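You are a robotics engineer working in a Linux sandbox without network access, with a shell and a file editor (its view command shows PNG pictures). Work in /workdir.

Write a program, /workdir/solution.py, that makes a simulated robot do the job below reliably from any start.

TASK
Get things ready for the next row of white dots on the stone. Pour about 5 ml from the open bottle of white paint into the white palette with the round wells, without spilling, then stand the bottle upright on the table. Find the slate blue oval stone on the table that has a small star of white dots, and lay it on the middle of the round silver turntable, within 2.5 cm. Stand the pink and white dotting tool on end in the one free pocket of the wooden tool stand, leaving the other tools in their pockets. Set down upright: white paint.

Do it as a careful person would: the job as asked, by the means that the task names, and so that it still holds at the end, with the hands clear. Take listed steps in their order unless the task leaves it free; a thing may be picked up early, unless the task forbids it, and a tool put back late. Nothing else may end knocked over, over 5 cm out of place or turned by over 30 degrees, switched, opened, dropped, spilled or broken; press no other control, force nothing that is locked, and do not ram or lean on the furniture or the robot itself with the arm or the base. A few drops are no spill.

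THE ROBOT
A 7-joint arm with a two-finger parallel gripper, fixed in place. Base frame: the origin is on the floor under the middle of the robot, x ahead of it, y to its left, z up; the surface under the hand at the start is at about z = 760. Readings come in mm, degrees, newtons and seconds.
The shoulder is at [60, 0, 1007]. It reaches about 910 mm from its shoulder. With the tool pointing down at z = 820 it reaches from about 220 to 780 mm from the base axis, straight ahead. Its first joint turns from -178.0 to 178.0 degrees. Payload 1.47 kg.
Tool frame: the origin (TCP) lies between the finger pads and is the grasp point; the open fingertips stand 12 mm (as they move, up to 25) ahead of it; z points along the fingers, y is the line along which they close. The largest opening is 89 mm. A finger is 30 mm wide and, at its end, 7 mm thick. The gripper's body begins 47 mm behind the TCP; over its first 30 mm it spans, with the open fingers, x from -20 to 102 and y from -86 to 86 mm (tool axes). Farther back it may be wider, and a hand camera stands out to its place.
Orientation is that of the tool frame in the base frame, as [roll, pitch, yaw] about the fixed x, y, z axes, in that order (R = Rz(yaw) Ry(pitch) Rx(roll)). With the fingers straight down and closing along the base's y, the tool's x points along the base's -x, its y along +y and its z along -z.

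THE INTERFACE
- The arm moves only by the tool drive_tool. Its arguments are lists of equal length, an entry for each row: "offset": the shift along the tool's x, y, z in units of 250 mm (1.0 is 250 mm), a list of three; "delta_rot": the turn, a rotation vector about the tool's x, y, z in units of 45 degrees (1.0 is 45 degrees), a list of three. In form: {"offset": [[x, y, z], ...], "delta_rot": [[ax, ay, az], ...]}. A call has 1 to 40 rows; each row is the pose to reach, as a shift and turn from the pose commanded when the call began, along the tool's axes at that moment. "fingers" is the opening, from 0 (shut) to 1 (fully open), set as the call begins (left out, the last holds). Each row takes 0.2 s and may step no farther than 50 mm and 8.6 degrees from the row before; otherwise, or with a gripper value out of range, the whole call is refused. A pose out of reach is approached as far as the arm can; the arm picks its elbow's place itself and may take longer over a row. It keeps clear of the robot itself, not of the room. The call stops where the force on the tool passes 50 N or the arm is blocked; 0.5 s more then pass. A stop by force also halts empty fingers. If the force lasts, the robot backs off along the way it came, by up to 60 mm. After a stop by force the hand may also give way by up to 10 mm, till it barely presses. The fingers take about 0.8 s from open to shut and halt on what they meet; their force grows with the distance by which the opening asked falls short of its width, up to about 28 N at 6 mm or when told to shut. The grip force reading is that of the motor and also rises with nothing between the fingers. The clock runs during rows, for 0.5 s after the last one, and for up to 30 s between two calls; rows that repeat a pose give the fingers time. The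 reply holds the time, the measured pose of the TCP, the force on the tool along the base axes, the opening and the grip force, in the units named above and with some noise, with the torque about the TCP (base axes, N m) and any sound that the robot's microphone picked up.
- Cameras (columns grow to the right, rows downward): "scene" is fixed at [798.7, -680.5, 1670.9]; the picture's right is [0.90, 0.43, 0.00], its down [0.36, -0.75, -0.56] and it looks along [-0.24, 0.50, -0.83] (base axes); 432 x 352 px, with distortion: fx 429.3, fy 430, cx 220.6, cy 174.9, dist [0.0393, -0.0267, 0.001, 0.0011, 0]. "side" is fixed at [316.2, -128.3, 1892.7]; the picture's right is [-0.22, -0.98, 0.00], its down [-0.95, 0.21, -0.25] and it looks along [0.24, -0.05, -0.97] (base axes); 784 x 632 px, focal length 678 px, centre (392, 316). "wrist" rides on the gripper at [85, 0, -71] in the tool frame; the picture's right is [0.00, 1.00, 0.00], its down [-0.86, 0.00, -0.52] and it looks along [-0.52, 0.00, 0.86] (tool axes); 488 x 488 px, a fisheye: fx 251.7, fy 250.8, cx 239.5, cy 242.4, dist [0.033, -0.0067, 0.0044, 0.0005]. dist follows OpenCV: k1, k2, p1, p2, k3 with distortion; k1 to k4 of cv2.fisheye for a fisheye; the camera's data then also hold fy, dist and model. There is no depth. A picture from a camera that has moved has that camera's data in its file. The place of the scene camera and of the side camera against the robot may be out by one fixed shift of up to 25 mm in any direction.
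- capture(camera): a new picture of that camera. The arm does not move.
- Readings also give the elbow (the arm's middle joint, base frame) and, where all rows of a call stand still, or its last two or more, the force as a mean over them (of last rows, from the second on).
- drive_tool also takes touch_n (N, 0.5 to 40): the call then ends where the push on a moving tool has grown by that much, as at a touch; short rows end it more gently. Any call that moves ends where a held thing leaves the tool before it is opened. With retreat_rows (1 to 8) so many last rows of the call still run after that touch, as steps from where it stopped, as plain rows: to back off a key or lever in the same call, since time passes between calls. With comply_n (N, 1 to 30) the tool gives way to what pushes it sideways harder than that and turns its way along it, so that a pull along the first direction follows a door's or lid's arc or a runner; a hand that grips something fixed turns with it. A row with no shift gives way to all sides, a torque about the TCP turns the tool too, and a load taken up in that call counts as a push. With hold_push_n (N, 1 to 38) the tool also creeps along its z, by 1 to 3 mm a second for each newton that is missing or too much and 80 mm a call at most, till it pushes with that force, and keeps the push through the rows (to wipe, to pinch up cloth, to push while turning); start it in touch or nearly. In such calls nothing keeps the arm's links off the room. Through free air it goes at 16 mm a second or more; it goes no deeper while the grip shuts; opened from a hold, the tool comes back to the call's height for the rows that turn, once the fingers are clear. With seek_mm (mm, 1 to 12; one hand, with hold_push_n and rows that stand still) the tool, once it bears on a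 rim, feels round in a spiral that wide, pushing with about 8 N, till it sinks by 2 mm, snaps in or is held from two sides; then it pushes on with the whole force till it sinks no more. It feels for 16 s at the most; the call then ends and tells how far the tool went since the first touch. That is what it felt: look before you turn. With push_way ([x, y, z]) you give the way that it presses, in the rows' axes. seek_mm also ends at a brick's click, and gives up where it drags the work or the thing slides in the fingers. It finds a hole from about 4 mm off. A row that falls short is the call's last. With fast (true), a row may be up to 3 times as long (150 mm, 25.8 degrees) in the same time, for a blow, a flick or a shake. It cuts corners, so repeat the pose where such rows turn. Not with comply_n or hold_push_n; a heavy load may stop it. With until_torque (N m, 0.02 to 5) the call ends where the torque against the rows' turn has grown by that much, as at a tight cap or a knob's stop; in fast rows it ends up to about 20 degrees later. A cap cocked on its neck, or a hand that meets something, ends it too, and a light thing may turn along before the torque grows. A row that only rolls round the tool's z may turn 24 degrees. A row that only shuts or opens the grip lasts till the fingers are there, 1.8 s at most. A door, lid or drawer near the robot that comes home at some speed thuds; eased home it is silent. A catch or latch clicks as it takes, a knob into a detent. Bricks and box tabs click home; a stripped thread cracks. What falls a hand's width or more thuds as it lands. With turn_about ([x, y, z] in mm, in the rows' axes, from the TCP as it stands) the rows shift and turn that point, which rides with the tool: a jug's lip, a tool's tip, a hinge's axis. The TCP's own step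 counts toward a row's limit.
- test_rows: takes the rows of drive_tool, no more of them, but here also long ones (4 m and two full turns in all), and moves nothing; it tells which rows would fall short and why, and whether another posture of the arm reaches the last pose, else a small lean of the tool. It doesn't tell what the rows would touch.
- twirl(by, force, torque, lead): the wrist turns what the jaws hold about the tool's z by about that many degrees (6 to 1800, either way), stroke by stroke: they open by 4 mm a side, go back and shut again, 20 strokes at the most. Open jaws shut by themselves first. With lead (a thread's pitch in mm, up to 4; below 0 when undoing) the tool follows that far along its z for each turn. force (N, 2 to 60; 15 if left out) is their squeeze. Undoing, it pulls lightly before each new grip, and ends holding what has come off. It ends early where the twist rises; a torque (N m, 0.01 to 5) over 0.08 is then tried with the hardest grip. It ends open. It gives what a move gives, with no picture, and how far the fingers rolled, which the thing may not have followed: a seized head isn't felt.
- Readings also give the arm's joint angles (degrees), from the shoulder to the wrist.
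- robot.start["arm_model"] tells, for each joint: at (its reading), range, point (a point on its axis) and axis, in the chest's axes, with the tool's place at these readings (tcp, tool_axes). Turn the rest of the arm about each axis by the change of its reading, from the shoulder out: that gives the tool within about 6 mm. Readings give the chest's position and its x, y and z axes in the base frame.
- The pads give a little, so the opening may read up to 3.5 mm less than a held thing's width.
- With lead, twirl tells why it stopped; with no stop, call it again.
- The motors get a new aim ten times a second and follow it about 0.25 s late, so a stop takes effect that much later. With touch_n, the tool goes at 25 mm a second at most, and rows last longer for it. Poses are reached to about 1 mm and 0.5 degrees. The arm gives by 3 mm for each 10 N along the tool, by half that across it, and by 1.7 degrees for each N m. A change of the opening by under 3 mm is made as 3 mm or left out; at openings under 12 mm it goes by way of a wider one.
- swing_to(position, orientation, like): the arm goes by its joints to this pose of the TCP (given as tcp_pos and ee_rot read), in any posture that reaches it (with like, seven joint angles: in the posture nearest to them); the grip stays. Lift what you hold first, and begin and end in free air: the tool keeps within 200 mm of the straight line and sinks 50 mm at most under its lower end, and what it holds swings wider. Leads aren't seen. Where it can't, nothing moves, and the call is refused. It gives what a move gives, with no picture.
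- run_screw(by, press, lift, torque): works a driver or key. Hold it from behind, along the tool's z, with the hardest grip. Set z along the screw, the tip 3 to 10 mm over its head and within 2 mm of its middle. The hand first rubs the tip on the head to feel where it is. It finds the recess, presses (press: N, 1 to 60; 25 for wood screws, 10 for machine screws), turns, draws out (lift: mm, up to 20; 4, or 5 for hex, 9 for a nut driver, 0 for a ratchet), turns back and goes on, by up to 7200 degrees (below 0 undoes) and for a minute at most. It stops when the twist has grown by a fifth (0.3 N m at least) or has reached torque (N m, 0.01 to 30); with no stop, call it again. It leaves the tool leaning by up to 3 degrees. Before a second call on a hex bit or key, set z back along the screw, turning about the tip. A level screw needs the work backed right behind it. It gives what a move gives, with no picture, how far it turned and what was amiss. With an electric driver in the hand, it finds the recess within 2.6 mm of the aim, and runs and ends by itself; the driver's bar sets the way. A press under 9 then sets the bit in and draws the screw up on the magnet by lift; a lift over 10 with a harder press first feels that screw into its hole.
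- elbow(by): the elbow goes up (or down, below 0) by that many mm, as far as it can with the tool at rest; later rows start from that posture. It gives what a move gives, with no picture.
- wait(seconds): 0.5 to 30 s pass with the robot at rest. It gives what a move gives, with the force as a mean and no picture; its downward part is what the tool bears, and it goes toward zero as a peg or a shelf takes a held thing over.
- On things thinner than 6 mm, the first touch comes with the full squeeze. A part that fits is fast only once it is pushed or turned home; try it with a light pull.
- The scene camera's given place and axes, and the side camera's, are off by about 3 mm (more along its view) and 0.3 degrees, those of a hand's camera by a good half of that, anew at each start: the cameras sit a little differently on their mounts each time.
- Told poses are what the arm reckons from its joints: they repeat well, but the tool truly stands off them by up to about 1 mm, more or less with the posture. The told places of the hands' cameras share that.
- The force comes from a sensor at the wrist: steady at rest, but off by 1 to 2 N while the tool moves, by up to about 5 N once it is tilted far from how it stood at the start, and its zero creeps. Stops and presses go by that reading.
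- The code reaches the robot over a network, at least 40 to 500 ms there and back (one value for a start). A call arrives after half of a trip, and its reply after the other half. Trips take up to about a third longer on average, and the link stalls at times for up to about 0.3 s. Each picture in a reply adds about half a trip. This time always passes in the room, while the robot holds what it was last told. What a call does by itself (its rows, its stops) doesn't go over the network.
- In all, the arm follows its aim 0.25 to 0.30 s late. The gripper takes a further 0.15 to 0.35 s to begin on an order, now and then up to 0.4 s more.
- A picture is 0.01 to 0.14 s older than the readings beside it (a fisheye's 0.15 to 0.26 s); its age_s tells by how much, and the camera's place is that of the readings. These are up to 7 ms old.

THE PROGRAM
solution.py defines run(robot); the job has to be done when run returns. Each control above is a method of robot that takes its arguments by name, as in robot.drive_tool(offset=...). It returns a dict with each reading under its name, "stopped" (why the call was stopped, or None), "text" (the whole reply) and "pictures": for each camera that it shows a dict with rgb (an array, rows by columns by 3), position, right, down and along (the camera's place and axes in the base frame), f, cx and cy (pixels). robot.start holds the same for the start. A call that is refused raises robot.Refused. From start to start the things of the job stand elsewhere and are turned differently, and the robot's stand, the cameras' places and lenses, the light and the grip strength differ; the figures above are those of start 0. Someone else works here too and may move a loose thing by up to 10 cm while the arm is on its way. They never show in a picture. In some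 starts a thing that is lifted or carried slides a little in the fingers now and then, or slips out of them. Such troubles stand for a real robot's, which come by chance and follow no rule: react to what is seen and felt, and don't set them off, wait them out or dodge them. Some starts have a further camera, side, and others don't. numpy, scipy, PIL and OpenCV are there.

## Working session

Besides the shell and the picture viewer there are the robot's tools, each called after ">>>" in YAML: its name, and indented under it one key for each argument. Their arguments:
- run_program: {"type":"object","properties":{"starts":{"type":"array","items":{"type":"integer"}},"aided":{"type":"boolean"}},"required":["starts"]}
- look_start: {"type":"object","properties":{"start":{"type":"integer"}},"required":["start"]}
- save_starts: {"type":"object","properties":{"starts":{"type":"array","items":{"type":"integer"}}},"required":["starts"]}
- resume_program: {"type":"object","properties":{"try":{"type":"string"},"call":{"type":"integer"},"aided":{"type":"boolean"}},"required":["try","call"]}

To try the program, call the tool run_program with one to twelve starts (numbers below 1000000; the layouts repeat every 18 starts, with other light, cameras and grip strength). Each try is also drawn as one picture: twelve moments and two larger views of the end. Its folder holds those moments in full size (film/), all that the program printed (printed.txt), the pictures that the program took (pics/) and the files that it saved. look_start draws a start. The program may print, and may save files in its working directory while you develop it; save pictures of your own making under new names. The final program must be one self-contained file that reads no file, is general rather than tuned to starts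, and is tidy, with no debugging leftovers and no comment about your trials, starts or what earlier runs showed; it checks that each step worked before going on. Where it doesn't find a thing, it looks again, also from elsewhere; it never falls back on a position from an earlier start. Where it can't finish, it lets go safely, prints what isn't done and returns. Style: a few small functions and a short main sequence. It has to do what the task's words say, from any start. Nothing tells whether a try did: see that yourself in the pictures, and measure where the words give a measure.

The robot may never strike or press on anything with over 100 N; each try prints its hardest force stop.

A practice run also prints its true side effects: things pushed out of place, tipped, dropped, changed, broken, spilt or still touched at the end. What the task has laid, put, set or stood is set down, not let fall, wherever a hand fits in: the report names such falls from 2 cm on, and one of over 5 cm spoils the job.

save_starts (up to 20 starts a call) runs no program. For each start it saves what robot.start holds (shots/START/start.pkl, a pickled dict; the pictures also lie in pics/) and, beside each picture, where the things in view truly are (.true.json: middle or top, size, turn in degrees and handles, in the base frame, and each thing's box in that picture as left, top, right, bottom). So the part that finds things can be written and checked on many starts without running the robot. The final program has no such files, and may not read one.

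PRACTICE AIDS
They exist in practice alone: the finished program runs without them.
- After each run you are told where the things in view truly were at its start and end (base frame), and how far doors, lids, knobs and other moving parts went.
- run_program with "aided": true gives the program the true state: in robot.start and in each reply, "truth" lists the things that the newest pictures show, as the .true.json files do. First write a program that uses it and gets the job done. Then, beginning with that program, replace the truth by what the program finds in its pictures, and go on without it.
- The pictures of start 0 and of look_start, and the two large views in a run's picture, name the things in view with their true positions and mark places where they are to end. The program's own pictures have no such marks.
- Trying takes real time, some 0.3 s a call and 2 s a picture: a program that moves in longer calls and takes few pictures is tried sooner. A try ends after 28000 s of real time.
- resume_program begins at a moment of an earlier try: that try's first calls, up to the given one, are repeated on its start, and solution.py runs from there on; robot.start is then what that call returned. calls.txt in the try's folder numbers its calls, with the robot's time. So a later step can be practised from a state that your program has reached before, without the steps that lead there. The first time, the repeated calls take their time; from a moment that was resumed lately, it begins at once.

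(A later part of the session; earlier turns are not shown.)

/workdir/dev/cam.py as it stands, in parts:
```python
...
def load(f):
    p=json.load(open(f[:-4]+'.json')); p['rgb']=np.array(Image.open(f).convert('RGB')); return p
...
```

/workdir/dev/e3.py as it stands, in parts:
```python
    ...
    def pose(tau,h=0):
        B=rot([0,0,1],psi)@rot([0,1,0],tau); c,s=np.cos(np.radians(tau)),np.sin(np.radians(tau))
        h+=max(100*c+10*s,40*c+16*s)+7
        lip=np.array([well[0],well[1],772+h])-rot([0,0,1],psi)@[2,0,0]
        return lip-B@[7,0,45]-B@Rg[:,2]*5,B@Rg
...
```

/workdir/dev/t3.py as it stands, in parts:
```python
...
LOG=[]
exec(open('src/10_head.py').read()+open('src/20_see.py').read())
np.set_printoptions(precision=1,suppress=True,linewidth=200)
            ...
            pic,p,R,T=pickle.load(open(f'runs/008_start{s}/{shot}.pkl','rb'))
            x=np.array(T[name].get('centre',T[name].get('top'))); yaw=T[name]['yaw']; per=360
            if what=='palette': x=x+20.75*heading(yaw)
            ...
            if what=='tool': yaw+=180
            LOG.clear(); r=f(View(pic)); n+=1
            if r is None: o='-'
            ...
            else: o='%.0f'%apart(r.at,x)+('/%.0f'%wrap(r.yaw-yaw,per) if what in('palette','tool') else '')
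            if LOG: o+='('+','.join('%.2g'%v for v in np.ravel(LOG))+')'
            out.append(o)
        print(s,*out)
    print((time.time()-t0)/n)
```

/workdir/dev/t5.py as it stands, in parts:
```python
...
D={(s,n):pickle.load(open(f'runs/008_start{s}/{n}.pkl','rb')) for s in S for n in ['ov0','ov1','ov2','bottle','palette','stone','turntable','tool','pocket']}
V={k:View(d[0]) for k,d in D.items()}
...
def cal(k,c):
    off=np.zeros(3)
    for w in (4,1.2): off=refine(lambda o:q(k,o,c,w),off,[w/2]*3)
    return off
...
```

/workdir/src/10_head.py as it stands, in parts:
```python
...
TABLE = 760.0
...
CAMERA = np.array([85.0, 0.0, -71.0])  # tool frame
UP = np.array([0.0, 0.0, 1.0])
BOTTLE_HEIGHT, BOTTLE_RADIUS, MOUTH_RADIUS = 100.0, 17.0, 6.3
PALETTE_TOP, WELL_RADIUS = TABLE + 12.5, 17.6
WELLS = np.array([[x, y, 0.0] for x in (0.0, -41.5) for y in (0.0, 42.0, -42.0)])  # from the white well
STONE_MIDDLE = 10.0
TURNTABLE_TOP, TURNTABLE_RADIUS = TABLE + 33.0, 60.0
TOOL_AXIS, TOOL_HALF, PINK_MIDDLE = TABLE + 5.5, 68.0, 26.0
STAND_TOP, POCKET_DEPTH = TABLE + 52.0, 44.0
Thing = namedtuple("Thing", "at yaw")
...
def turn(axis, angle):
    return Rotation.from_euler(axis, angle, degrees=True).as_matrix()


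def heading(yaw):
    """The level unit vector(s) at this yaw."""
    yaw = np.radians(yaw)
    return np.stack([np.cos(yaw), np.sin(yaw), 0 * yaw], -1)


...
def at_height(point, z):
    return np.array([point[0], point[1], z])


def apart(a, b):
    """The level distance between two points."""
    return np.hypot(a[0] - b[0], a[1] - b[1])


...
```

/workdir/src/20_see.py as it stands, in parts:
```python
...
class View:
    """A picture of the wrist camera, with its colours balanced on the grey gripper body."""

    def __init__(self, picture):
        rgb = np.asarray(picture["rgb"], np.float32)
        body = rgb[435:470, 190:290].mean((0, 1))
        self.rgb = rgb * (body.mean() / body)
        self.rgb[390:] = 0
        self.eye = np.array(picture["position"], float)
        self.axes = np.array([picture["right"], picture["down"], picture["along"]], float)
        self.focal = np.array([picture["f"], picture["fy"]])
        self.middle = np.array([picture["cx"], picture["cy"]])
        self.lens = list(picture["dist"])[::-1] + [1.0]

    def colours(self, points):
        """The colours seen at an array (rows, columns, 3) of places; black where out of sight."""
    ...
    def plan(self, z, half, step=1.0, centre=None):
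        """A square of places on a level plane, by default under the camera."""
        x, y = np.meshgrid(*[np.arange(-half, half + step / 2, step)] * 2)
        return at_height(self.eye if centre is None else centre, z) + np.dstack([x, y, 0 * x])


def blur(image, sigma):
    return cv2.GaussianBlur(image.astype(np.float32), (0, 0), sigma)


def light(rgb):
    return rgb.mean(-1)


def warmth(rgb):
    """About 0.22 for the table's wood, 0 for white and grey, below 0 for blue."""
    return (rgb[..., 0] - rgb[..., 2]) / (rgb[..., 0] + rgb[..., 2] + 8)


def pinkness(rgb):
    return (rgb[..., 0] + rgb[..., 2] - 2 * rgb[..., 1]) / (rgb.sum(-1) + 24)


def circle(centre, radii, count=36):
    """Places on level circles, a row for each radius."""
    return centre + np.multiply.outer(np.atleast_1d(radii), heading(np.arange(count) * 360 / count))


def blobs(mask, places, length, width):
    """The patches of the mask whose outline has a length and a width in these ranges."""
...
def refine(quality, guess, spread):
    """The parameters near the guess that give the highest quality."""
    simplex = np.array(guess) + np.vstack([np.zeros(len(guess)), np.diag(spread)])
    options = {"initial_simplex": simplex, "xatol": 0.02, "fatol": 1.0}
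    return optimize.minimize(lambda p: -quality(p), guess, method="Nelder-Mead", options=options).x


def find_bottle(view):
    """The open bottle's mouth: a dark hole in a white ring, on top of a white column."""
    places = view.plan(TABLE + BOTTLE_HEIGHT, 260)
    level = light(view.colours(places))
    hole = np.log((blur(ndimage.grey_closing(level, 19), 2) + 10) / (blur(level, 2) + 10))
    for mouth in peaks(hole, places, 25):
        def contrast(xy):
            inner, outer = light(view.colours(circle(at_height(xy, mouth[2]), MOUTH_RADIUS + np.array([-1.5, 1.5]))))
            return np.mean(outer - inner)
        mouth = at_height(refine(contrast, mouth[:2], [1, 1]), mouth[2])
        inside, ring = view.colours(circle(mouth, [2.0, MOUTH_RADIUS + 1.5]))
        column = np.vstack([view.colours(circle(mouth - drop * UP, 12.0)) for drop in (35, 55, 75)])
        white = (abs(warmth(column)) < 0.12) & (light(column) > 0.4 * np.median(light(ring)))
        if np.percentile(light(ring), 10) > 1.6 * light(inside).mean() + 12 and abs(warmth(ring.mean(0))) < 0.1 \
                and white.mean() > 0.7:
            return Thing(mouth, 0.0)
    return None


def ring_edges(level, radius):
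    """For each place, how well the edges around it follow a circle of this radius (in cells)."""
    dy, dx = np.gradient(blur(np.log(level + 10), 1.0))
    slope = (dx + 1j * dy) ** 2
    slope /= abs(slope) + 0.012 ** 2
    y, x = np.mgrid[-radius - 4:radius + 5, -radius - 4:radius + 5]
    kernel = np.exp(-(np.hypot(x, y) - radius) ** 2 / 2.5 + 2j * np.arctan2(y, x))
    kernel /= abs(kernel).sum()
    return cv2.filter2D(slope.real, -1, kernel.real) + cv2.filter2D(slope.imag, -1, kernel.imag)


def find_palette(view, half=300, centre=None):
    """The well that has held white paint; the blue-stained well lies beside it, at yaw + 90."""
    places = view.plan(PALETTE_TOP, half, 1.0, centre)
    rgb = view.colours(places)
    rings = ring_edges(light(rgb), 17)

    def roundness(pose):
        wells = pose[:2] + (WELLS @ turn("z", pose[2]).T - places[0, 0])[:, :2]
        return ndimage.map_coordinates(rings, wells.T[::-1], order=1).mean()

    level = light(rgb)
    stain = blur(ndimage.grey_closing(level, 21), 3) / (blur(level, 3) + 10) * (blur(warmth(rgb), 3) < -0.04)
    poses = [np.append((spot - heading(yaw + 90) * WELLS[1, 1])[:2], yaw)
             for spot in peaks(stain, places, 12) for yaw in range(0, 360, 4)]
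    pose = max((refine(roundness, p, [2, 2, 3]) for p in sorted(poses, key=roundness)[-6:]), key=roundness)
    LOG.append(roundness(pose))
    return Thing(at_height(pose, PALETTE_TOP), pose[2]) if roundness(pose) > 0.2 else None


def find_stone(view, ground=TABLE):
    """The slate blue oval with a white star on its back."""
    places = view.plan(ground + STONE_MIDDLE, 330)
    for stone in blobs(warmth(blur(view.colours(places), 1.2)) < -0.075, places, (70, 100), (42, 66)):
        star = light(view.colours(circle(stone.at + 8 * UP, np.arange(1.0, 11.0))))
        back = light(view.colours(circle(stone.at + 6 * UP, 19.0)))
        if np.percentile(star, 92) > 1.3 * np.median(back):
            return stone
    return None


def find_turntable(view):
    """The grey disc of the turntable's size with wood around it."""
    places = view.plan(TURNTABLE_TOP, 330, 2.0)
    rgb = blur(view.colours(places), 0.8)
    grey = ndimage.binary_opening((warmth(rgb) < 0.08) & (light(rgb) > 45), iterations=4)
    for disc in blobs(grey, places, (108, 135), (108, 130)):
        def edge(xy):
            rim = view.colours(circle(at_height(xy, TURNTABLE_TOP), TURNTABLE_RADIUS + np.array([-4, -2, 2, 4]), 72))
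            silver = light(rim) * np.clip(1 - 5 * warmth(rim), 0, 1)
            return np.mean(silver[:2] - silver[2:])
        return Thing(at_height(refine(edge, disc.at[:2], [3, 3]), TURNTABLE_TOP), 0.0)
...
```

```bash
cd /workdir; cat > dev/t6.py <<'E'
exec(open('dev/t5.py').read().split("c=np.array([53")[0])
c=np.array([52.55,12,11,-13.4])
for s in S:
    st=pickle.load(open(f'shots/{s}/start.pkl','rb')); R=Rotation.from_euler('xyz',st['ee_rot'],degrees=True).as_matrix()
    print(s,'start',R.T@(np.array(st['pictures']['wrist']['position'])-st['tcp_pos'])-CAMERA)
    N=('ov0','ov1','ov2','bottle','tool','pocket')
    told=[D[s,n][2].T@(V[s,n].eye-D[s,n][1])-CAMERA for n in N]
    print('  told',*told)
    print('  true',*[t+cal((s,n),c) for t,n in zip(told,N)])
E
python dev/t6.py
```

```text
0 start [ 0.48 -1.    1.05]
  told [-0.61  0.82  0.73] [-0.14  1.18  0.89] [-0.92  0.12  0.63] [-0.7  -0.51  0.39] [-0.25  0.84  0.73] [-0.37  0.98  0.68]
  true [ 0.57 -1.02  1.47] [ 0.57 -1.22  1.26] [ 0.68 -1.13  1.34] [ 0.42 -0.9   1.28] [ 0.55 -1.27  1.22] [ 0.53 -1.19  1.25]
1 start [-0.3 -1.   1. ]
  told [0.13 1.1  1.  ] [0.35 0.54 0.97] [-0.48  0.9   0.57] [-0.83 -0.19  0.17] [-0.11  0.69  0.91] [0.24 0.61 1.01]
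  true [0.18 2.25 0.81] [0.08 2.1  0.71] [0.11 2.14 0.69] [-0.05  2.15  0.5 ] [0.1 2.2 0.6] [0.22 2.21 0.76]
2 start [0.8 0.5 0.8]
  told [-0.41 -0.41  0.48] [-1.21  0.02  0.4 ] [-0.21 -0.81  0.7 ] [ 0.52 -0.24  1.04] [-0.88 -0.65  0.62] [-0.96 -0.39  0.14]
  true [-0.19 -0.11  2.48] [-0.19 -0.06  2.43] [-0.04 -0.1   2.54] [ 0.04 -0.08  2.75] [-0.15 -0.15  2.41] [-0.31  0.    2.41]
3 start [-0.36 -0.92  1.  ]
  told [0.21 1.1  1.24] [0.25 0.63 0.82] [-0.16  1.03  1.03] [-1.12 -0.51  0.3 ] [0.   0.96 0.69] [-0.13  1.19  0.85]
  true [-0.7  -0.72  4.54] [-0.7  -0.72  4.39] [-0.59 -0.59  4.7 ] [-0.62 -0.58  4.39] [-0.49 -0.55  4.28] [-0.7  -0.77  4.42]
4 start [0.5 0.9 0.8]
  told [-0.04 -0.74  0.4 ] [-0.61 -0.84  0.4 ] [ 0.25 -0.57  0.98] [0.84 0.2  1.04] [-0.48 -0.21  0.19] [-0.59 -1.   -0.11]
  true [-0.73  0.22  0.71] [-0.85  0.25  0.53] [-0.74  0.32  0.68] [-0.78  0.35  0.64] [-0.82  0.24  0.61] [-0.82  0.34  0.65]
5 start [0.72 0.7  0.95]
  told [-0.4  -0.77  0.48] [-1.03 -0.87  0.79] [ 0.2  -0.53  1.02] [ 0.7  -0.12  1.32] [-0.63 -1.26  0.78] [-0.55 -0.93  0.44]
  true [ 0.66  1.45 -0.96] [ 0.73  1.22 -1.05] [ 0.67  1.41 -1.13] [ 0.8   1.26 -1.1 ] [ 0.65  1.3  -1.34] [ 0.64  1.34 -1.18]
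6 start [ 1.2 -0.7  0.8]
  told [-1.03  0.4   0.48] [-0.83  0.52  0.75] [-0.81 -0.37  0.91] [-0.28 -0.92  0.94] [-1.19  0.42  0.45] [-0.85  0.53 -0.03]
  true [0.33 1.22 2.99] [0.32 1.14 2.93] [0.28 1.37 3.1 ] [0.2  1.19 2.81] [0.21 1.19 2.84] [0.31 1.22 2.9 ]
7 start [ 0.3 -1.   0.9]
  told [-0.34  0.98  1.04] [0.34 0.82 1.07] [-1.05  0.99  0.78] [-0.77 -0.5   0.29] [-0.15  1.23  0.52] [-0.8   1.35  0.63]
  true [1.36 2.07 0.12] [ 1.48  1.82 -0.04] [ 1.45  2.01 -0.04] [ 1.51  1.97 -0.01] [ 1.32  1.92 -0.16] [ 1.4   2.13 -0.07]
8 start [ 0.9  -1.05  1.2 ]
  told [-0.73  0.83  0.68] [-0.66  1.32  0.92] [-1.41  0.32  0.72] [-0.49 -1.46  1.04] [-1.52  0.61  0.56] [-1.2   1.08 -0.2 ]
  true [0.69 0.87 2.09] [0.69 0.71 1.98] [0.77 0.81 2.13] [0.84 0.92 2.05] [0.72 0.71 1.84] [0.62 0.72 1.84]
9 start [-0.3  0.7  0.9]
  told [ 0.48 -0.48  0.69] [ 0.13 -0.81  1.21] [1.01 0.29 0.75] [-0.13  0.75  0.61] [ 0.22 -0.73  1.06] [ 0.4  -0.85  1.28]
  true [-0.68  0.3  -0.38] [-0.72  0.21 -0.34] [-0.75  0.36 -0.36] [-0.73  0.29 -0.43] [-0.75  0.29 -0.44] [-0.78  0.09 -0.46]
11 start [ 0.7 -1.   0.8]
  told [-0.71  1.26  0.67] [-0.17  1.22  0.68] [-0.94  0.69  0.93] [-0.43 -0.96  0.63] [-1.08  1.24  1.19] [-0.92  1.21  0.44]
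  true [0.07 0.55 3.63] [0.14 0.47 3.57] [0.25 0.58 3.93] [0.3  0.89 3.69] [0.31 0.55 3.79] [0.2  0.58 3.73]
12 start [-1.5 -0.1  0.9]
  told [ 0.84 -0.04  1.57] [ 1.11 -0.61  1.46] [1.05 1.03 0.91] [-1.12  1.1   0.64] [1.2  0.36 1.6 ] [ 1.13 -0.19  1.64]
  true [-1.69  1.86  0.85] [-1.6   1.76  0.76] [-1.67  1.76  0.73] [-1.55  1.94  0.85] [-1.75  1.89  0.79] [-1.72  2.    1.  ]
```

```bash
cd /workdir; python - <<'E'
import re
s=open('src/20_see.py').read()
s=s.replace("def __init__(self, picture):\n        rgb","def __init__(self, picture, eye):\n        rgb").replace('self.eye = np.array(picture["position"], float)','self.eye = eye')
s=s.replace('''def find_bottle(view):''','''def find_mount(picture, tcp, pose):
    """The camera's true place in the tool frame, from the outline of the open fingers."""
    edges = [((15, 47.5, 12), (15, 51.5, 12), (0, 0, 1)), ((15, 52.55, 10), (15, 52.55, -3), (0, 1, 0)),
             ((10, 44.4, 11), (-12, 44.4, 11), (0, -0.7, 0.7)), ((-13.4, 44.4, 8), (-13.4, 44.4, -12), (0, -1, 0))]
    sides = np.array([[[1, 1, 1]], [[1, -1, 1]]])
    outline = (np.vstack([np.linspace(a, b, 12) for a, b, _ in edges]) * sides).reshape(-1, 3)
    outward = (np.repeat([n for _, _, n in edges], 12, 0) * sides).reshape(-1, 3)
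    view, mount = View(picture, tcp), CAMERA
    for width in (4.0, 1.2):
        bands = outline + np.multiply.outer(width * np.array([1, 0.5, -0.5, -1]), outward)

        def contrast(place):
            level = np.log(light(view.colours(tcp + (bands - place) @ pose.T)) + 20)
            return np.mean(level[:2] - level[2:])
        mount = refine(contrast, mount, [width / 2] * 3)
    return mount if np.linalg.norm(mount - CAMERA) < 8 else CAMERA


def find_bottle(view):''')
open('src/20_see.py','w').write(s)
t=open('dev/t3.py').read()
t=t.replace("            x=np.array(T[name]","            if shot=='ov0': mount=find_mount(pic,p,R)\n            x=np.array(T[name]").replace("f(View(pic))","f(View(pic,(np.array(pic['position'])-R@CAMERA if EYE else p)+R@mount))").replace("LOG=[]","LOG=[]\nimport os; EYE=os.environ.get('EYE'); ONLY=os.environ.get('ONLY')").replace("            LOG.clear();","            if ONLY and shot!=what: continue\n            LOG.clear();").replace("print(s,*out)","print(s,*out,end=' ' if ONLY else '\\n')").replace("if LOG:","if LOG and not ONLY:")
open('dev/t3.py','w').write(t)
E
ONLY=1 python dev/t3.py bottle palette stone tool pocket; EYE=1 ONLY=1 python dev/t3.py bottle palette stone tool pocket
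cat > dev/t7.py <<'E'
import sys,pickle,time
LOG=[]
exec(open('src/10_head.py').read()+open('src/20_see.py').read())
from PIL import Image
rows=[]
for s,n in ((0,'turntable'),(5,'turntable'),(9,'ov0'),(2,'tool')):
    pic,p,R,T=pickle.load(open(f'runs/008_start{s}/{n}.pkl','rb')); v=View(pic,p+R@CAMERA)
    pl=v.plan(TURNTABLE_TOP,330,1.5); rgb=v.colours(pl); w=warmth(blur(rgb,1))
    m=np.dstack([w<0.08,w<0.03,w<-.075])*255
    rows.append(np.vstack([rgb.clip(0,255),m]))
Image.fromarray(np.hstack(rows).astype('u1')).save('v/m.png')
E
python dev/t7.py
```

```text
bottle
0 [-0.6 1.0 0.0] 1 [-1.0 0.3 0.0] 2 [-1.2 0.3 0.0] 3 [-1.6 0.1 0.0] 4 [-1.9 0.2 0.0] 5 [-0.5 0.1 0.0] 6 [-1.0 1.4 0.0] 7 [-1.0 0.4 0.0] 8 [-0.9 -0.8 0.0] 9 [-1.1 0.4 0.0] 11 [-1.1 -0.5 0.0] 12 [-1.4 0.0 0.0] 0.1820896863937378
palette
0 [2.1 0.4 0.1] 1 [1.2 0.4 0.3] 2 [1.2 -0.7 -0.5] 3 [0.2 -0.7 0.6] 4 [1.6 0.9 0.5] 5 [0.7 -0.4 -0.3] 6 [2.1 1.1 -0.1] 7 [1.1 0.7 -0.1] 8 [0.9 -0.3 -0.2] 9 [1.5 1.2 0.3] 11 [0.7 0.6 0.0] 12 [1.3 0.2 0.0] 0.5264379978179932
stone
0 [1.5 -0.5 -0.2] 1 [2.2 0.8 0.5] 2 [2.4 -1.2 -7.5] 3 [0.7 0.3 0.7] 4 [2.9 0.7 -0.9] 5 [0.3 -1.1 -0.0] 6 [1.6 1.1 0.2] 7 [0.2 0.7 0.5] 8 [2.1 -0.9 -2.3] 9 [1.5 0.5 -0.9] 11 [-0.1 0.8 0.4] 12 [1.5 0.3 1.0] 0.21588859955469766
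tool
0 [0.7 -0.4 0.8] 1 [-0.2 1.0 1.0] 2 [-0.7 0.2 0.8] 3 [-0.5 -0.0 0.5] 4 [0.3 1.1 1.0] 5 [-1.0 -0.4 1.0] 6 [-0.2 0.7 0.6] 7 [-0.5 0.9 0.7] 8 [0.1 -0.5 0.6] 9 [0.3 0.7 0.8] 11 [-0.5 1.1 1.0] 12 [-0.5 0.6 0.7] 0.2890662948290507
pocket
0 [2.0 -1.1 0.0] 1 [1.4 0.2 0.0] 2 [1.2 0.1 0.0] 3 [0.4 -0.5 0.0] 4 [1.5 0.4 0.0] 5 [0.5 -0.7 0.0] 6 [1.4 0.3 0.0] 7 [1.1 0.7 0.0] 8 [1.8 -1.2 0.0] 9 [1.6 -0.4 0.0] 11 [1.4 0.4 0.0] 12 [1.1 0.2 0.0] 0.4789069692293803
bottle
0 [-0.8 0.3 0.0] 1 [-0.9 -0.4 0.0] 2 [-1.7 1.0 0.0] 3 [-1.1 -0.8 0.0] 4 [-2.5 1.2 0.0] 5 [-1.3 1.0 0.0] 6 [-1.9 1.2 0.0] 7 [-1.2 -0.3 0.0] 8 [-2.0 -1.8 0.0] 9 [-0.7 1.1 0.0] 11 [-1.8 -1.3 0.0] 12 [-0.2 0.4 0.0] 0.2273938258488973
palette
0 [2.0 -0.5 0.1] 1 [1.6 -0.0 0.3] 2 [0.9 -0.1 -0.5] 3 [1.0 -1.4 0.5] 4 [1.3 1.6 0.5] 5 [-0.1 0.6 -0.3] 6 [1.0 0.9 -0.1] 7 [1.0 -0.5 -0.1] 8 [0.5 -1.2 -0.1] 9 [2.1 1.7 0.4] 11 [0.4 -0.4 0.0] 12 [2.8 0.3 0.0] 0.50028528769811
stone
0 [1.3 -1.6 -0.5] 1 [2.8 -0.0 0.4] 2 [2.1 -0.6 -7.6] 3 [1.8 -0.6 0.7] 4 [2.7 1.4 -0.9] 5 [0.1 -0.1 -0.2] 6 [0.9 0.8 0.1] 7 [-0.1 -0.4 0.4] 8 [1.5 -1.8 -2.0] 9 [2.3 1.0 -1.0] 11 [-0.3 -0.2 0.4] 12 [3.1 0.5 1.0] 0.18425752719243368
tool
0 [0.5 -1.2 0.8] 1 [0.3 0.2 0.8] 2 [-1.1 0.7 0.5] 3 [-0.0 -0.7 0.8] 4 [0.0 1.4 1.0] 5 [-1.4 0.8 1.0] 6 [-0.9 0.2 0.6] 7 [-0.2 -0.3 0.7] 8 [-0.7 -1.2 0.7] 9 [0.7 1.5 0.5] 11 [-0.5 -0.2 1.0] 12 [1.4 0.5 0.7] 0.3715718785921733
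pocket
0 [1.6 -2.1 0.0] 1 [2.0 -0.5 0.0] 2 [0.4 0.6 0.0] 3 [0.8 -1.7 0.0] 4 [1.2 1.5 0.0] 5 [0.0 0.3 0.0] 6 [0.7 -0.2 0.0] 7 [0.9 -0.7 0.0] 8 [0.4 -2.3 0.0] 9 [2.2 0.6 0.0] 11 [0.9 -0.9 0.0] 12 [2.8 0.5 0.0] 0.5869066119194031
```

View /workdir/v/m.png

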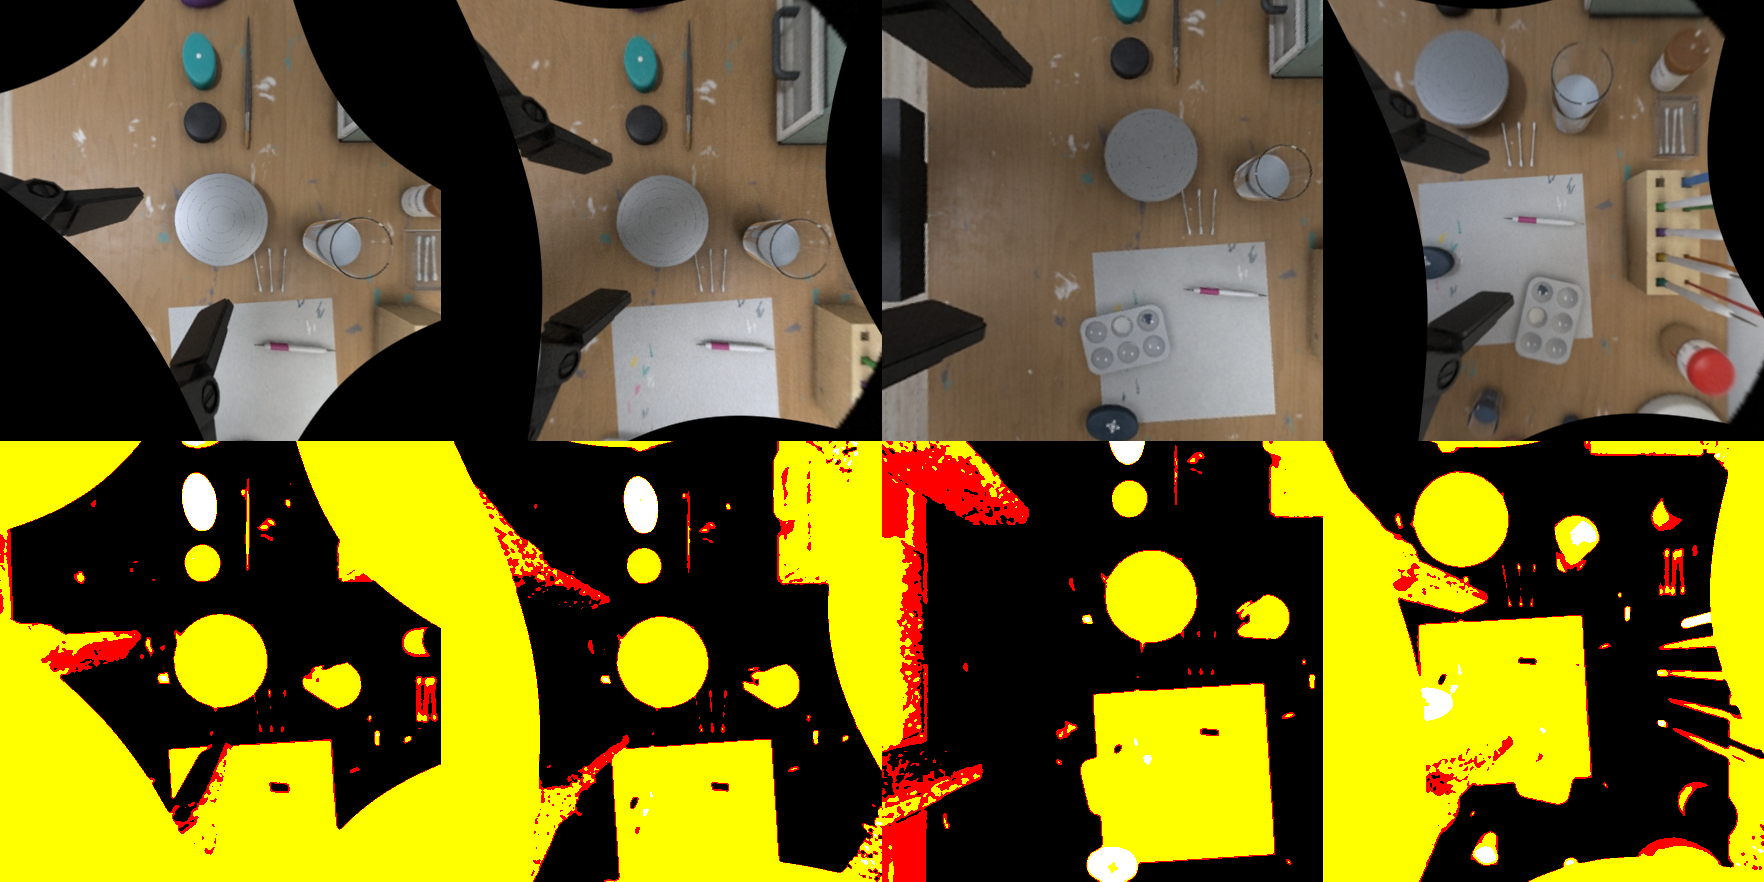

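```bash
cd /workdir; python - <<'E'
s=open('src/20_see.py').read()
a=s.index('def find_mount'); b=s.index('def ring_edges')
s=s[:a]+'''def find_mount(picture, tcp, pose):
    """The camera's true place in the tool frame, from the outline of the open fingers."""
    edges = [((14.3, 47.5, 11.3), (14.3, 51.5, 11.3), (0, 0, 1)),
             ((14.3, 52.55, 9), (14.3, 52.55, -4), (0, 1, 0)),
             ((9, 44.4, 10.3), (-13, 44.4, 10.3), (0, -0.7, 0.7)),
             ((-14.1, 44.4, 7), (-14.1, 44.4, -13), (0, -1, 0))]
    sides = np.array([[[1, 1, 1]], [[1, -1, 1]]])
    outline = (np.vstack([np.linspace(a, b, 12) for a, b, _ in edges]) * sides).reshape(-1, 3)
    outward = (np.repeat([n for _, _, n in edges], 12, 0) * sides).reshape(-1, 3)
    view, mount = View(picture, tcp), CAMERA
    for width in (4.0, 1.2):
        bands = outline + np.multiply.outer(width * np.array([1, 0.5, -0.5, -1]), outward)

        def contrast(place):
            level = np.log(light(view.colours(tcp + (bands - place) @ pose.T)) + 20)
            return np.mean(level[:2] - level[2:])
        mount = refine(contrast, mount, [width / 2] * 3)
    return mount if np.linalg.norm(mount - CAMERA) < 8 else CAMERA


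def find_bottle(view):
    """The open bottle's mouth: a dark hole in a white ring, on top of a white column."""
    places = view.plan(TABLE + BOTTLE_HEIGHT, 260)
    level = light(view.colours(places))
    hole = (blur(ndimage.grey_closing(level, 19), 2) + 10) / (blur(level, 2) + 10)
    for spot in peaks(hole, places, 25):
        def contrast(xy):
            inner, outer = light(view.colours(circle(at_height(xy, spot[2]), MOUTH_RADIUS + np.array([-1.5, 1.5]))))
            return np.mean(outer - inner)
        mouth = at_height(refine(contrast, spot[:2], [1, 1]), spot[2])
        inside, ring = view.colours(circle(mouth, [2.5, MOUTH_RADIUS + 1.5]))
        column = np.vstack([view.colours(circle(mouth - drop * UP, 12.0)) for drop in (35, 55, 75)])
        white = (abs(warmth(column)) < 0.14) & (light(column) > 0.4 * np.median(light(ring)))
        darkness = (np.percentile(light(ring), 10) + 5) / (light(inside).mean() + 5)
        beside = view.colours(circle(mouth - 30 * UP, 27.0))
        if darkness > 1.3 and white.mean() > 0.5: LOG.append((apart(mouth,TRUE),darkness,white.mean(),warmth(ring.mean(0)),warmth(inside.mean(0)),(warmth(beside)>.12).mean()))
        if darkness > 2 and abs(warmth(ring.mean(0))) < 0.1 and white.mean() > 0.7:
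            yield Thing(mouth, 0.0)


'''+s[b:]
a=s.index('def find_palette')
s=s[:a]+'''def find_palette(view, half=300, centre=None):
    """The well that has held white paint; the blue-stained well lies beside it, at yaw + 90."""
    places = view.plan(PALETTE_TOP, half, 1.0, centre)
    rgb = view.colours(places)
    level = light(rgb)
    rings = ring_edges(level, 17)
    stain = blur(ndimage.grey_closing(level, 21), 3) / (blur(level, 3) + 10) * (blur(warmth(rgb), 3) < -0.04)

    def at_wells(image, pose):
        wells = pose[:2] + (WELLS @ turn("z", pose[2]).T - places[0, 0])[:, :2]
        return ndimage.map_coordinates(image, wells.T[::-1], order=1)

    def roundness(pose):
        return at_wells(rings, pose).mean()

    guesses = [np.append((spot - heading(yaw + 90) * WELLS[1, 1])[:2], yaw)
               for spot in peaks(stain, places, 12) for yaw in range(0, 360, 4)]
    pose = max((refine(roundness, p, [2, 2, 3]) for p in sorted(guesses, key=roundness)[-6:]), key=roundness)
    stains = at_wells(ndimage.maximum_filter(stain, 9), pose)
    LOG.append((roundness(pose),at_wells(rings,pose).min(),stains[1],np.delete(stains,1).max()))
    if roundness(pose) > 0.45 and at_wells(rings, pose).min() > 0.2 and stains.argmax() == 1 and stains[1] > 1.15:
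        yield Thing(at_height(pose, PALETTE_TOP), pose[2])


def find_stone(view, ground=TABLE):
    """The slate blue oval with a white star on its back."""
    places = view.plan(ground + STONE_MIDDLE, 330)
    rgb = blur(view.colours(places), 1.2)
    for stone in blobs((warmth(rgb) < -0.075) & (abs(pinkness(rgb)) < 0.045), places, (70, 100), (42, 66)):
        star = light(view.colours(circle(stone.at + 8 * UP, np.arange(1.0, 11.0))))
        back = light(view.colours(circle(stone.at + 6 * UP, 19.0)))
        if np.percentile(star, 92) > 1.3 * np.median(back):
            yield stone


def find_turntable(view):
    """The plain grey disc of the turntable's size."""
    places = view.plan(TURNTABLE_TOP, 330, 2.0)
    rgb = blur(view.colours(places), 0.8)
    grey = ndimage.binary_opening((warmth(rgb) < 0.05) & (light(rgb) > 45), iterations=4)
    for disc in blobs(grey, places, (130, 155), (130, 150)):
        face = light(view.colours(circle(disc.at, np.arange(5.0, 60.0, 4.0))))
        if face.min() > 0.5 * np.median(face):
            yield Thing(disc.at, 0.0)


def find_tool(view):
    """The middle of the lying dotting tool; the yaw points to its pink end."""
    places = view.plan(TOOL_AXIS, 330, 0.75)
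    for grip in blobs(pinkness(blur(view.colours(places), 1)) > 0.17, places, (24, 39), (6, 15)):
        def shaft(yaw):
            """How clearly a white rod runs this way from the pink grip."""
            along = grip.at + np.multiply.outer(np.arange(46.0, 74.0, 2.0), heading(yaw))
            strip = view.colours(along[:, None] + np.multiply.outer(np.arange(-9.0, 10.0), heading(yaw + 90)))
            profile = np.median(light(strip), axis=0)
            return profile[7:12].mean() - max(profile[2:5].mean(), profile[14:17].mean())
        white = max((grip.yaw + flip + skew for flip in (0, 180) for skew in np.arange(-6, 6.1, 0.5)), key=shaft)
        LOG.append((shaft(white), shaft(white + 180)))
        if shaft(white) > 8:
            yield Thing(grip.at + PINK_MIDDLE * heading(white), white + 180)


def find_pocket(view):
    """The empty pocket: a dark brown square in the pale top of the stand."""
    places = view.plan(STAND_TOP, 330, 0.6)
    level = blur(light(view.colours(places)), 0.8)
    for hole in blobs(level < 0.6 * ndimage.grey_closing(level, 35), places, (10.5, 20), (10.5, 20)):
        inside = view.colours(circle(hole.at, [1.0, 2.5, 4.0]))
        around = view.colours(circle(hole.at, 12.0))
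        wood = (warmth(around) > 0.04) & (warmth(around) < 0.3) & (light(around) > 2.5 * light(inside).mean())
        if warmth(inside).min() > 0.1 and abs(pinkness(inside.mean((0, 1)))) < 0.07 and wood.mean() > 0.8:
            yield hole


'''
open('src/20_see.py','w').write(s)
t=open('dev/t3.py').read()
t=t.replace("LOG.clear(); r=f(View(pic,(np.array(pic['position'])-R@CAMERA if EYE else p)+R@mount)); n+=1","LOG.clear(); TRUE=x; rs=list(f(View(pic,p+R@mount))); n+=1; r=rs[0] if rs else None").replace("            if LOG and","            if len(rs)>1: o+='*%d'%len(rs)\n            if LOG and").replace("'%.2g'%v","'%.3g'%round(v,2)")
open('dev/t3.py','w').write(t)
E
sed -i 's/TABLE + 33.0, 60.0/TABLE + 33.0, 70.0/' src/10_head.py; python dev/t3.py bottle stone turntable tool palette
```

```text
bottle
0 -(2.09,1.85,1,0.01,0.02,0.44) -(436,1.49,0.93,-0.01,-0.09,0.22) 2(1.59,2.54,0.99,0.04,0.01,0.81) [-0.2 0.1 0.0](0.23,6.89,1,0.01,0.02,1,224,1.52,1,0.04,-0.01,0) - - -(565,1.34,1,0.02,0,0.22) -(490,1.51,1,0.01,-0.07,0) -(541,1.48,1,0.03,0.03,0,526,1.7,0.79,0.01,-0.08,0)
1 -(0.7,1.59,0.97,0.02,0.01,0.81) -(348,1.62,1,-0.05,-0.12,0) -(1.47,1.89,0.96,0.01,0.01,0.86) [-0.6 -0.5 0.0](0.79,7.18,1,0.01,0.08,1,231,1.47,0.58,0.15,0.02,0.47) - 0(0.27,2.6,1,0.01,0.01,0.36,183,1.32,1,0.01,0.02,0.36) - -(386,1.41,1,-0.01,-0.09,0.22) -
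2 -(0.93,1.8,1,0.02,0.05,0.22) - 0(0.28,2.41,1,0.02,0.01,0.56) [-0.8 -0.5 0.0](0.94,8.94,1,0.02,-0.01,1) - -(151,1.83,0.91,0.03,-0.01,0.5,386,1.41,1,-0.02,-0.08,0) - - -(510,1.61,1,0.03,0.02,0)
3 -(446,1.34,1,-0.06,-0.12,0) - 2(1.92,2.63,0.98,0.01,0.01,0.78) [-0.8 -0.3 0.0](0.9,10.3,1,0.01,0.12,1) -(461,1.37,1,0.02,0.07,0.03) -(490,1.43,1,0.03,0.07,0.42,264,1.51,0.75,0.02,0.08,0.78,434,1.4,1,-0.03,-0.09,0) - -(483,1.45,1,-0.01,-0.09,0) -(527,1.47,0.88,-0,-0.08,0.28)
4 - -(364,1.51,1,-0.07,-0.16,0) 2(1.84,4.13,0.89,0,0.05,1) [-1.3 -0.5 0.0](1.41,7.51,1,0,0.08,1) -(395,1.42,1,-0,-0.1,0.31) -(378,1.45,0.99,0.02,0.08,0.64) - -(417,1.64,1,-0.01,-0.11,0) -(491,1.57,1,0.02,0.03,0)
5 -(1.58,1.81,1,0.01,0.01,0.67) - 2(1.83,6.53,0.88,-0.02,0.08,1) [0.0 -0.7 0.0](0.73,5.67,1,0.01,0.07,1) - - - - -
6 -(505,1.31,1,-0,-0.06,0.17) -(1.74,1.7,1,-0,0.03,0.06) 1(1.19,2.93,1,0.01,0.02,0.31) [-0.7 0.5 0.0](0.85,4.75,1,0.01,0.03,0.72,235,1.38,0.99,0.05,-0,0,224,1.31,0.67,-0,-0.01,0.31) -(556,1.39,1,0.02,-0.06,0.36) -(470,1.31,1,-0.02,-0.09,0) - - -
7 0(0.4,2.32,0.95,0.01,0.02,0.81,175,1.66,1,-0.07,-0.15,0) - 1(1.38,2.58,0.96,0.01,0.02,0.86) [-0.5 -0.4 0.0](0.68,10.1,1,-0.01,0.08,1,151,1.51,1,-0.04,-0.13,0.19) - - - -(214,1.63,1,-0,-0.1,0) -
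8 - - 1(1.32,2.19,0.95,0.02,0,0.83) [-0.1 -1.5 0.0](1.52,9.5,1,0.02,0.1,1) - -(124,1.44,1,0.03,0.02,0.28,331,1.49,0.53,0.01,0.02,0.72) -(348,1.43,1,-0.03,-0.09,0) -(322,1.36,1,-0.01,-0.09,0) -
9 -(360,1.38,0.98,-0.05,-0.13,0) - - [-0.3 -0.2 0.0](0.37,7.17,1,0.02,0.04,1) -(243,1.44,1,0.03,0.06,0.28) -(0.5,1.97,1,0.02,0,0.69,267,1.5,1,-0.02,-0.11,0.03) -(425,1.68,1,-0.03,-0.13,0) -(366,1.5,1,-0.02,-0.11,0) -(604,1.36,1,0.02,0.01,0.19)
11 -(1.12,1.98,1,0.03,0.04,0.67,187,1.48,1,-0.06,-0.12,0) - 1(1.37,2.24,0.94,-0.01,0.03,0.83) [-0.6 -1.3 0.0](1.38,7.26,1,0.01,0.13,1) -(22.1,1.35,1,0.07,0.11,0.33) - - - -
12 -(383,1.39,1,-0.01,-0.08,0) - 1(0.54,6.14,0.87,-0.01,0.02,1) [-0.8 -0.5 0.0](0.95,8.4,1,0.02,0.04,1) -(407,1.32,1,-0.01,-0.08,0) -(142,1.44,1,0.01,-0.01,0.28,358,1.48,1,-0.03,-0.1,0) - - -(465,1.71,0.76,-0.02,-0.14,0)
0.538031604554918
stone
0 1 2 3 - 1 [0.6 -0.4 -0.3] - - -
1 3 - 2 - - [1.3 0.6 0.5] - - -
2 0 2 2 - - [0.7 -0.7 -3.8] - - -
3 1 1 1 - - [-0.2 0.1 0.6] 6 6 -
4 3 4 3 - - [1.8 0.9 0.4] - 5 -
5 6 - - - 2 [-0.5 -1.6 0.0] - 2 1
6 2 - 1 1 - [0.7 0.8 0.2] - - -
7 3 - - - 0 [-0.8 0.3 0.5] - 1 1
8 2 9 2 3 - [0.8 -0.8 0.0] 2 2 -
9 - - - 1 2 [0.8 -0.0 -1.0] - 2 -
11 3 - - - 1 [-0.9 0.5 0.5] - 2 2
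12 2 1 1 - - [0.5 0.1 1.0] 12 - -
0.2083920748145492
turntable
0 - 2 - - - - [1.0 -1.1 0.0] 2 -
1 4 2 - - - - [-0.1 0.4 0.0] - -
2 - 2 - - - - [-0.8 -0.1 0.0] 2 -
3 2 1 - - - 3 [-0.3 -0.2 0.0] - -
4 - 4 - - - - [1.0 0.9 0.0] 6 -
5 3 3 - - - - [-0.8 -0.3 0.0] - -
6 3 0 - - - - [-0.4 0.0 0.0] - -
7 3 1 - - - - [-0.3 0.4 0.0] - -
8 2 0 - - - - [-0.1 -0.4 0.0] - -
9 2 2 - - - - [0.6 0.0 0.0] - -
11 3 1 - - - - [0.3 0.8 0.0] - -
12 2 0 - - - 2 [-0.2 0.1 0.0] - -
0.06716346078448826
tool
0 2/-2(26.1,-1.85) 3/-0(29.4,-1.55) - - 2/-2(29.2,-0.81,0.56,-4.4) 1/-2(30.7,-1.16) 3/4(27.4,-2) [-0.2 -0.1 0.9](34.3,-0.2) -
1 2/1(43.5,-0.99) 4/2(29,-3.47) - - - 1/-1(31.5,-0.46) 3/3(25,-1.84) [-1.2 0.8 0.9](49.6,-0.73) -
2 1/-1(25.3,-0.79) 1/2(26.5,-0.9) - - 2/-2(28.7,-78.7) 1/-1(31.6,-0.47) 1/3(20.8,-1.77) [-1.7 0.3 0.8](38.5,0.03) -
3 1/2(34.1,-1.75) 1/3(17.6,-1.36) - - - 1/2(36.7,-2.24) 1/3(25.8,-1.53) [-1.5 -0.0 1.1](44.9,-2.51) -
4 2/-1(29.6,-1.34,1.46,-0.66) 4/2(33.5,-0.36) - - 0/-1(32.1,-3.66) 3/-0(34.8,-0.19) 4/3(26.7,-1.51) [-0.6 1.3 1.0](43.4,-0.1) -
5 2/1(27.2,-2.87) 3/3(17.3,0.08) - - 4/-2(30.7,-0.22) 3/-2(42.5,1.42) 0/3(23.1,-1.59) [-2.0 -0.7 0.8](45.2,-0.93) 2/1(36.4,0)
6 2/1(38.1,-0.01) 3/2(24,-1.67) - - - 1/-2(33.3,-0.49) 3/3(30.2,-2.19) [-1.1 0.7 0.6](43.9,-1.02) -
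7 1/2(43.3,0.05) 2/3(23.9,-1.78) - - 1/-1(43.5,0.16) -(0.48,-6.93) 2/3(28.7,-1.21) [-1.5 0.9 1.0](50.8,-1.31) -
8 1/1(39.7,-1.58) 2/3(26.8,-0.86) - -(0.62,0) 2/-0(46,-1.45) 2/-0(42.3,-1.5) 1/3(33.1,-0.86) [-0.9 -0.7 0.6](41.6,-1.61) -
9 3/2(32,-0.94) -(1.06,-1.08) - -(0.85,-0.78) 2/-0(44.9,-0.88) 2/-2(43.5,-1.95) 2/3(34.1,-0.48) [-0.6 0.3 0.4](42,-0.95) 2/2(40.3,0)
11 3/1(27.6,-2.04) 4/4(19.1,-1.49) - - 0/-1(40.7,-1.39) 2/-1(42.8,-1.07) 3/3(27.9,-1.55) [-1.6 0.9 0.9](49.1,-2.64) -
12 2/1(34.4,0.29) 2/3(17.8,-1.67) - - 1/-1(42.2,-6.17) 2/1(41.2,-1.29) 2/3(25.4,-1.16) [-1.4 0.7 1.2](44.1,-1.59) -
0.3581024474567837
palette
0 1/-1(0.61,0.31,1.53,0) -(0.51,0,1.74,0) -(0.24,0.11,1.1,0.88) -(0.17,0,1.53,0) [1.2 0.4 0.1](0.74,0.64,1.79,0) 2/-0(0.69,0.57,1.76,0) -(0.18,0,1.14,0) 2/0(0.72,0.57,1.64,0) -(0.45,0.05,1.55,0)
1 -(0.4,0,1.18,1.15) -(0.17,-0,1.11,0.98) -(0.24,0.04,0.6,0) -(0.16,0.03,1.23,1.72) [0.4 0.2 0.3](0.79,0.75,1.63,0) 1/-0(0.7,0.62,1.27,0) -(0.17,0.03,0,1.12) 1/-0(0.74,0.72,1.55,0) 1/0(0.67,0.49,1.59,0)
2 1/-0(0.83,0.76,1.46,0) 1/-0(0.72,0.59,1.42,0) -(0.2,0.04,1.19,0) -(0.24,0.06,1.34,0) [0.2 -0.8 -0.5](0.76,0.69,1.52,0) 2/-0(0.74,0.68,1.35,0) -(0.17,0.05,1,0.94) 1/-0(0.74,0.68,1.8,0) -(0.23,0.08,0.94,0.96)
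3 3/1(0.7,0.58,1.47,1.1) -(0.13,0,1.29,0.93) -(0.23,0.04,1.07,1.06) -(0.07,0,0,0) [-0.6 -1.1 0.6](0.8,0.77,1.49,0) 5/1(0.68,0.58,1.38,0.7) -(0.18,0.07,1.06,1.08) 3/0(0.77,0.73,1.65,0) 4/1(0.74,0.62,1.7,0)
4 3/1(0.79,0.7,1.55,1.14) 3/1(0.71,0.58,1.64,1.18) -(0.17,0.02,1.1,0) -(0.11,-0.04,0,0) [0.7 0.8 0.5](0.75,0.7,1.8,0) 2/0(0.7,0.61,1.72,1.17) -(0.16,-0.06,1.23,0.96) 1/1(0.74,0.61,1.84,0) -(0.18,0.02,0,0)
5 -(0.46,0,1.69,1.07) -(0.14,-0,1.21,1.17) -(0.27,-0,1.48,1.1) 2/0(0.71,0.66,1.68,0) [-0.1 -1.0 -0.3](0.72,0.67,1.7,1.09) -(0.52,0.09,1.67,0) -(0.18,0.06,0,1.11) -(0.59,0.16,0,0) -(0.21,0.08,2.18,0)
6 2/-0(0.73,0.62,1.53,0) -(0.13,0.01,0.97,1.17) -(0.17,-0,1.23,1.36) -(0.15,0.03,1.52,1.17) [1.2 0.9 -0.1](0.79,0.74,1.51,0) 1/-0(0.7,0.59,1.31,0) -(0.17,-0.01,1.05,0.95) 2/-0(0.75,0.71,1.56,0) 2/-0(0.66,0.4,1.51,0)
7 1/-1(0.73,0.61,1.76,1.11) -(0.14,-0,1.09,1.08) -(0.37,0,1.39,1.21) 1/-0(0.72,0.58,1.67,1.2) [0.2 0.3 -0.1](0.73,0.68,1.77,0) -(0.22,0,1.01,0) -(0.19,0.09,0.97,0.96) 0/0(0.72,0.57,1.73,0) -(0.19,0.05,2.1,0)
8 0/-0(0.83,0.68,1.54,1.21) -(0.16,-0.03,1.1,1.05) -(0.22,-0.02,1.03,0) -(0.21,0,1.06,0) [0.0 -0.6 -0.2](0.79,0.69,1.65,0) 0/-1(0.81,0.71,1.61,1.08) -(0.21,0,0,0) 1/-0(0.79,0.74,1.72,0) -(0.18,0.08,0.96,0)
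9 2/0(0.79,0.73,1.71,1.09) -(0.14,0.02,1.33,1.21) 2/0(0.72,0.67,1.58,1.18) -(0.18,0,0.99,0) [0.6 0.7 0.3](0.73,0.7,1.8,0) -(0.49,0.09,1.89,0) -(0.45,0,1.64,1.1) -(0.25,0.11,1.74,0) -(0.2,0.06,2.31,0)
11 1/0(0.77,0.68,1.59,1.11) -(0.13,0.05,1.07,0.93) 2/-0(0.7,0.53,1.29,1.16) -(0.6,0.13,1.52,0) [-0.2 0.1 0.0](0.74,0.7,1.67,0) -(0.23,-0.03,1.65,0) -(0.18,0.07,1.11,0.94) -(0.54,0.11,1.74,0) -(0.22,0.12,2.11,0)
12 1/0(0.76,0.69,1.61,0) -(0.12,-0.21,1.33,0.94) -(0.18,-0.02,1.11,0.91) -(0.1,0,1.01,0) [0.4 -0.2 0.0](0.75,0.72,1.7,1.05) -(0.7,0.6,1.12,1.41) -(0.15,-0.09,1.04,0.97) 1/-0(0.75,0.67,1.67,1.06) -(0.22,0,1.86,0)
0.5122380300804421
```

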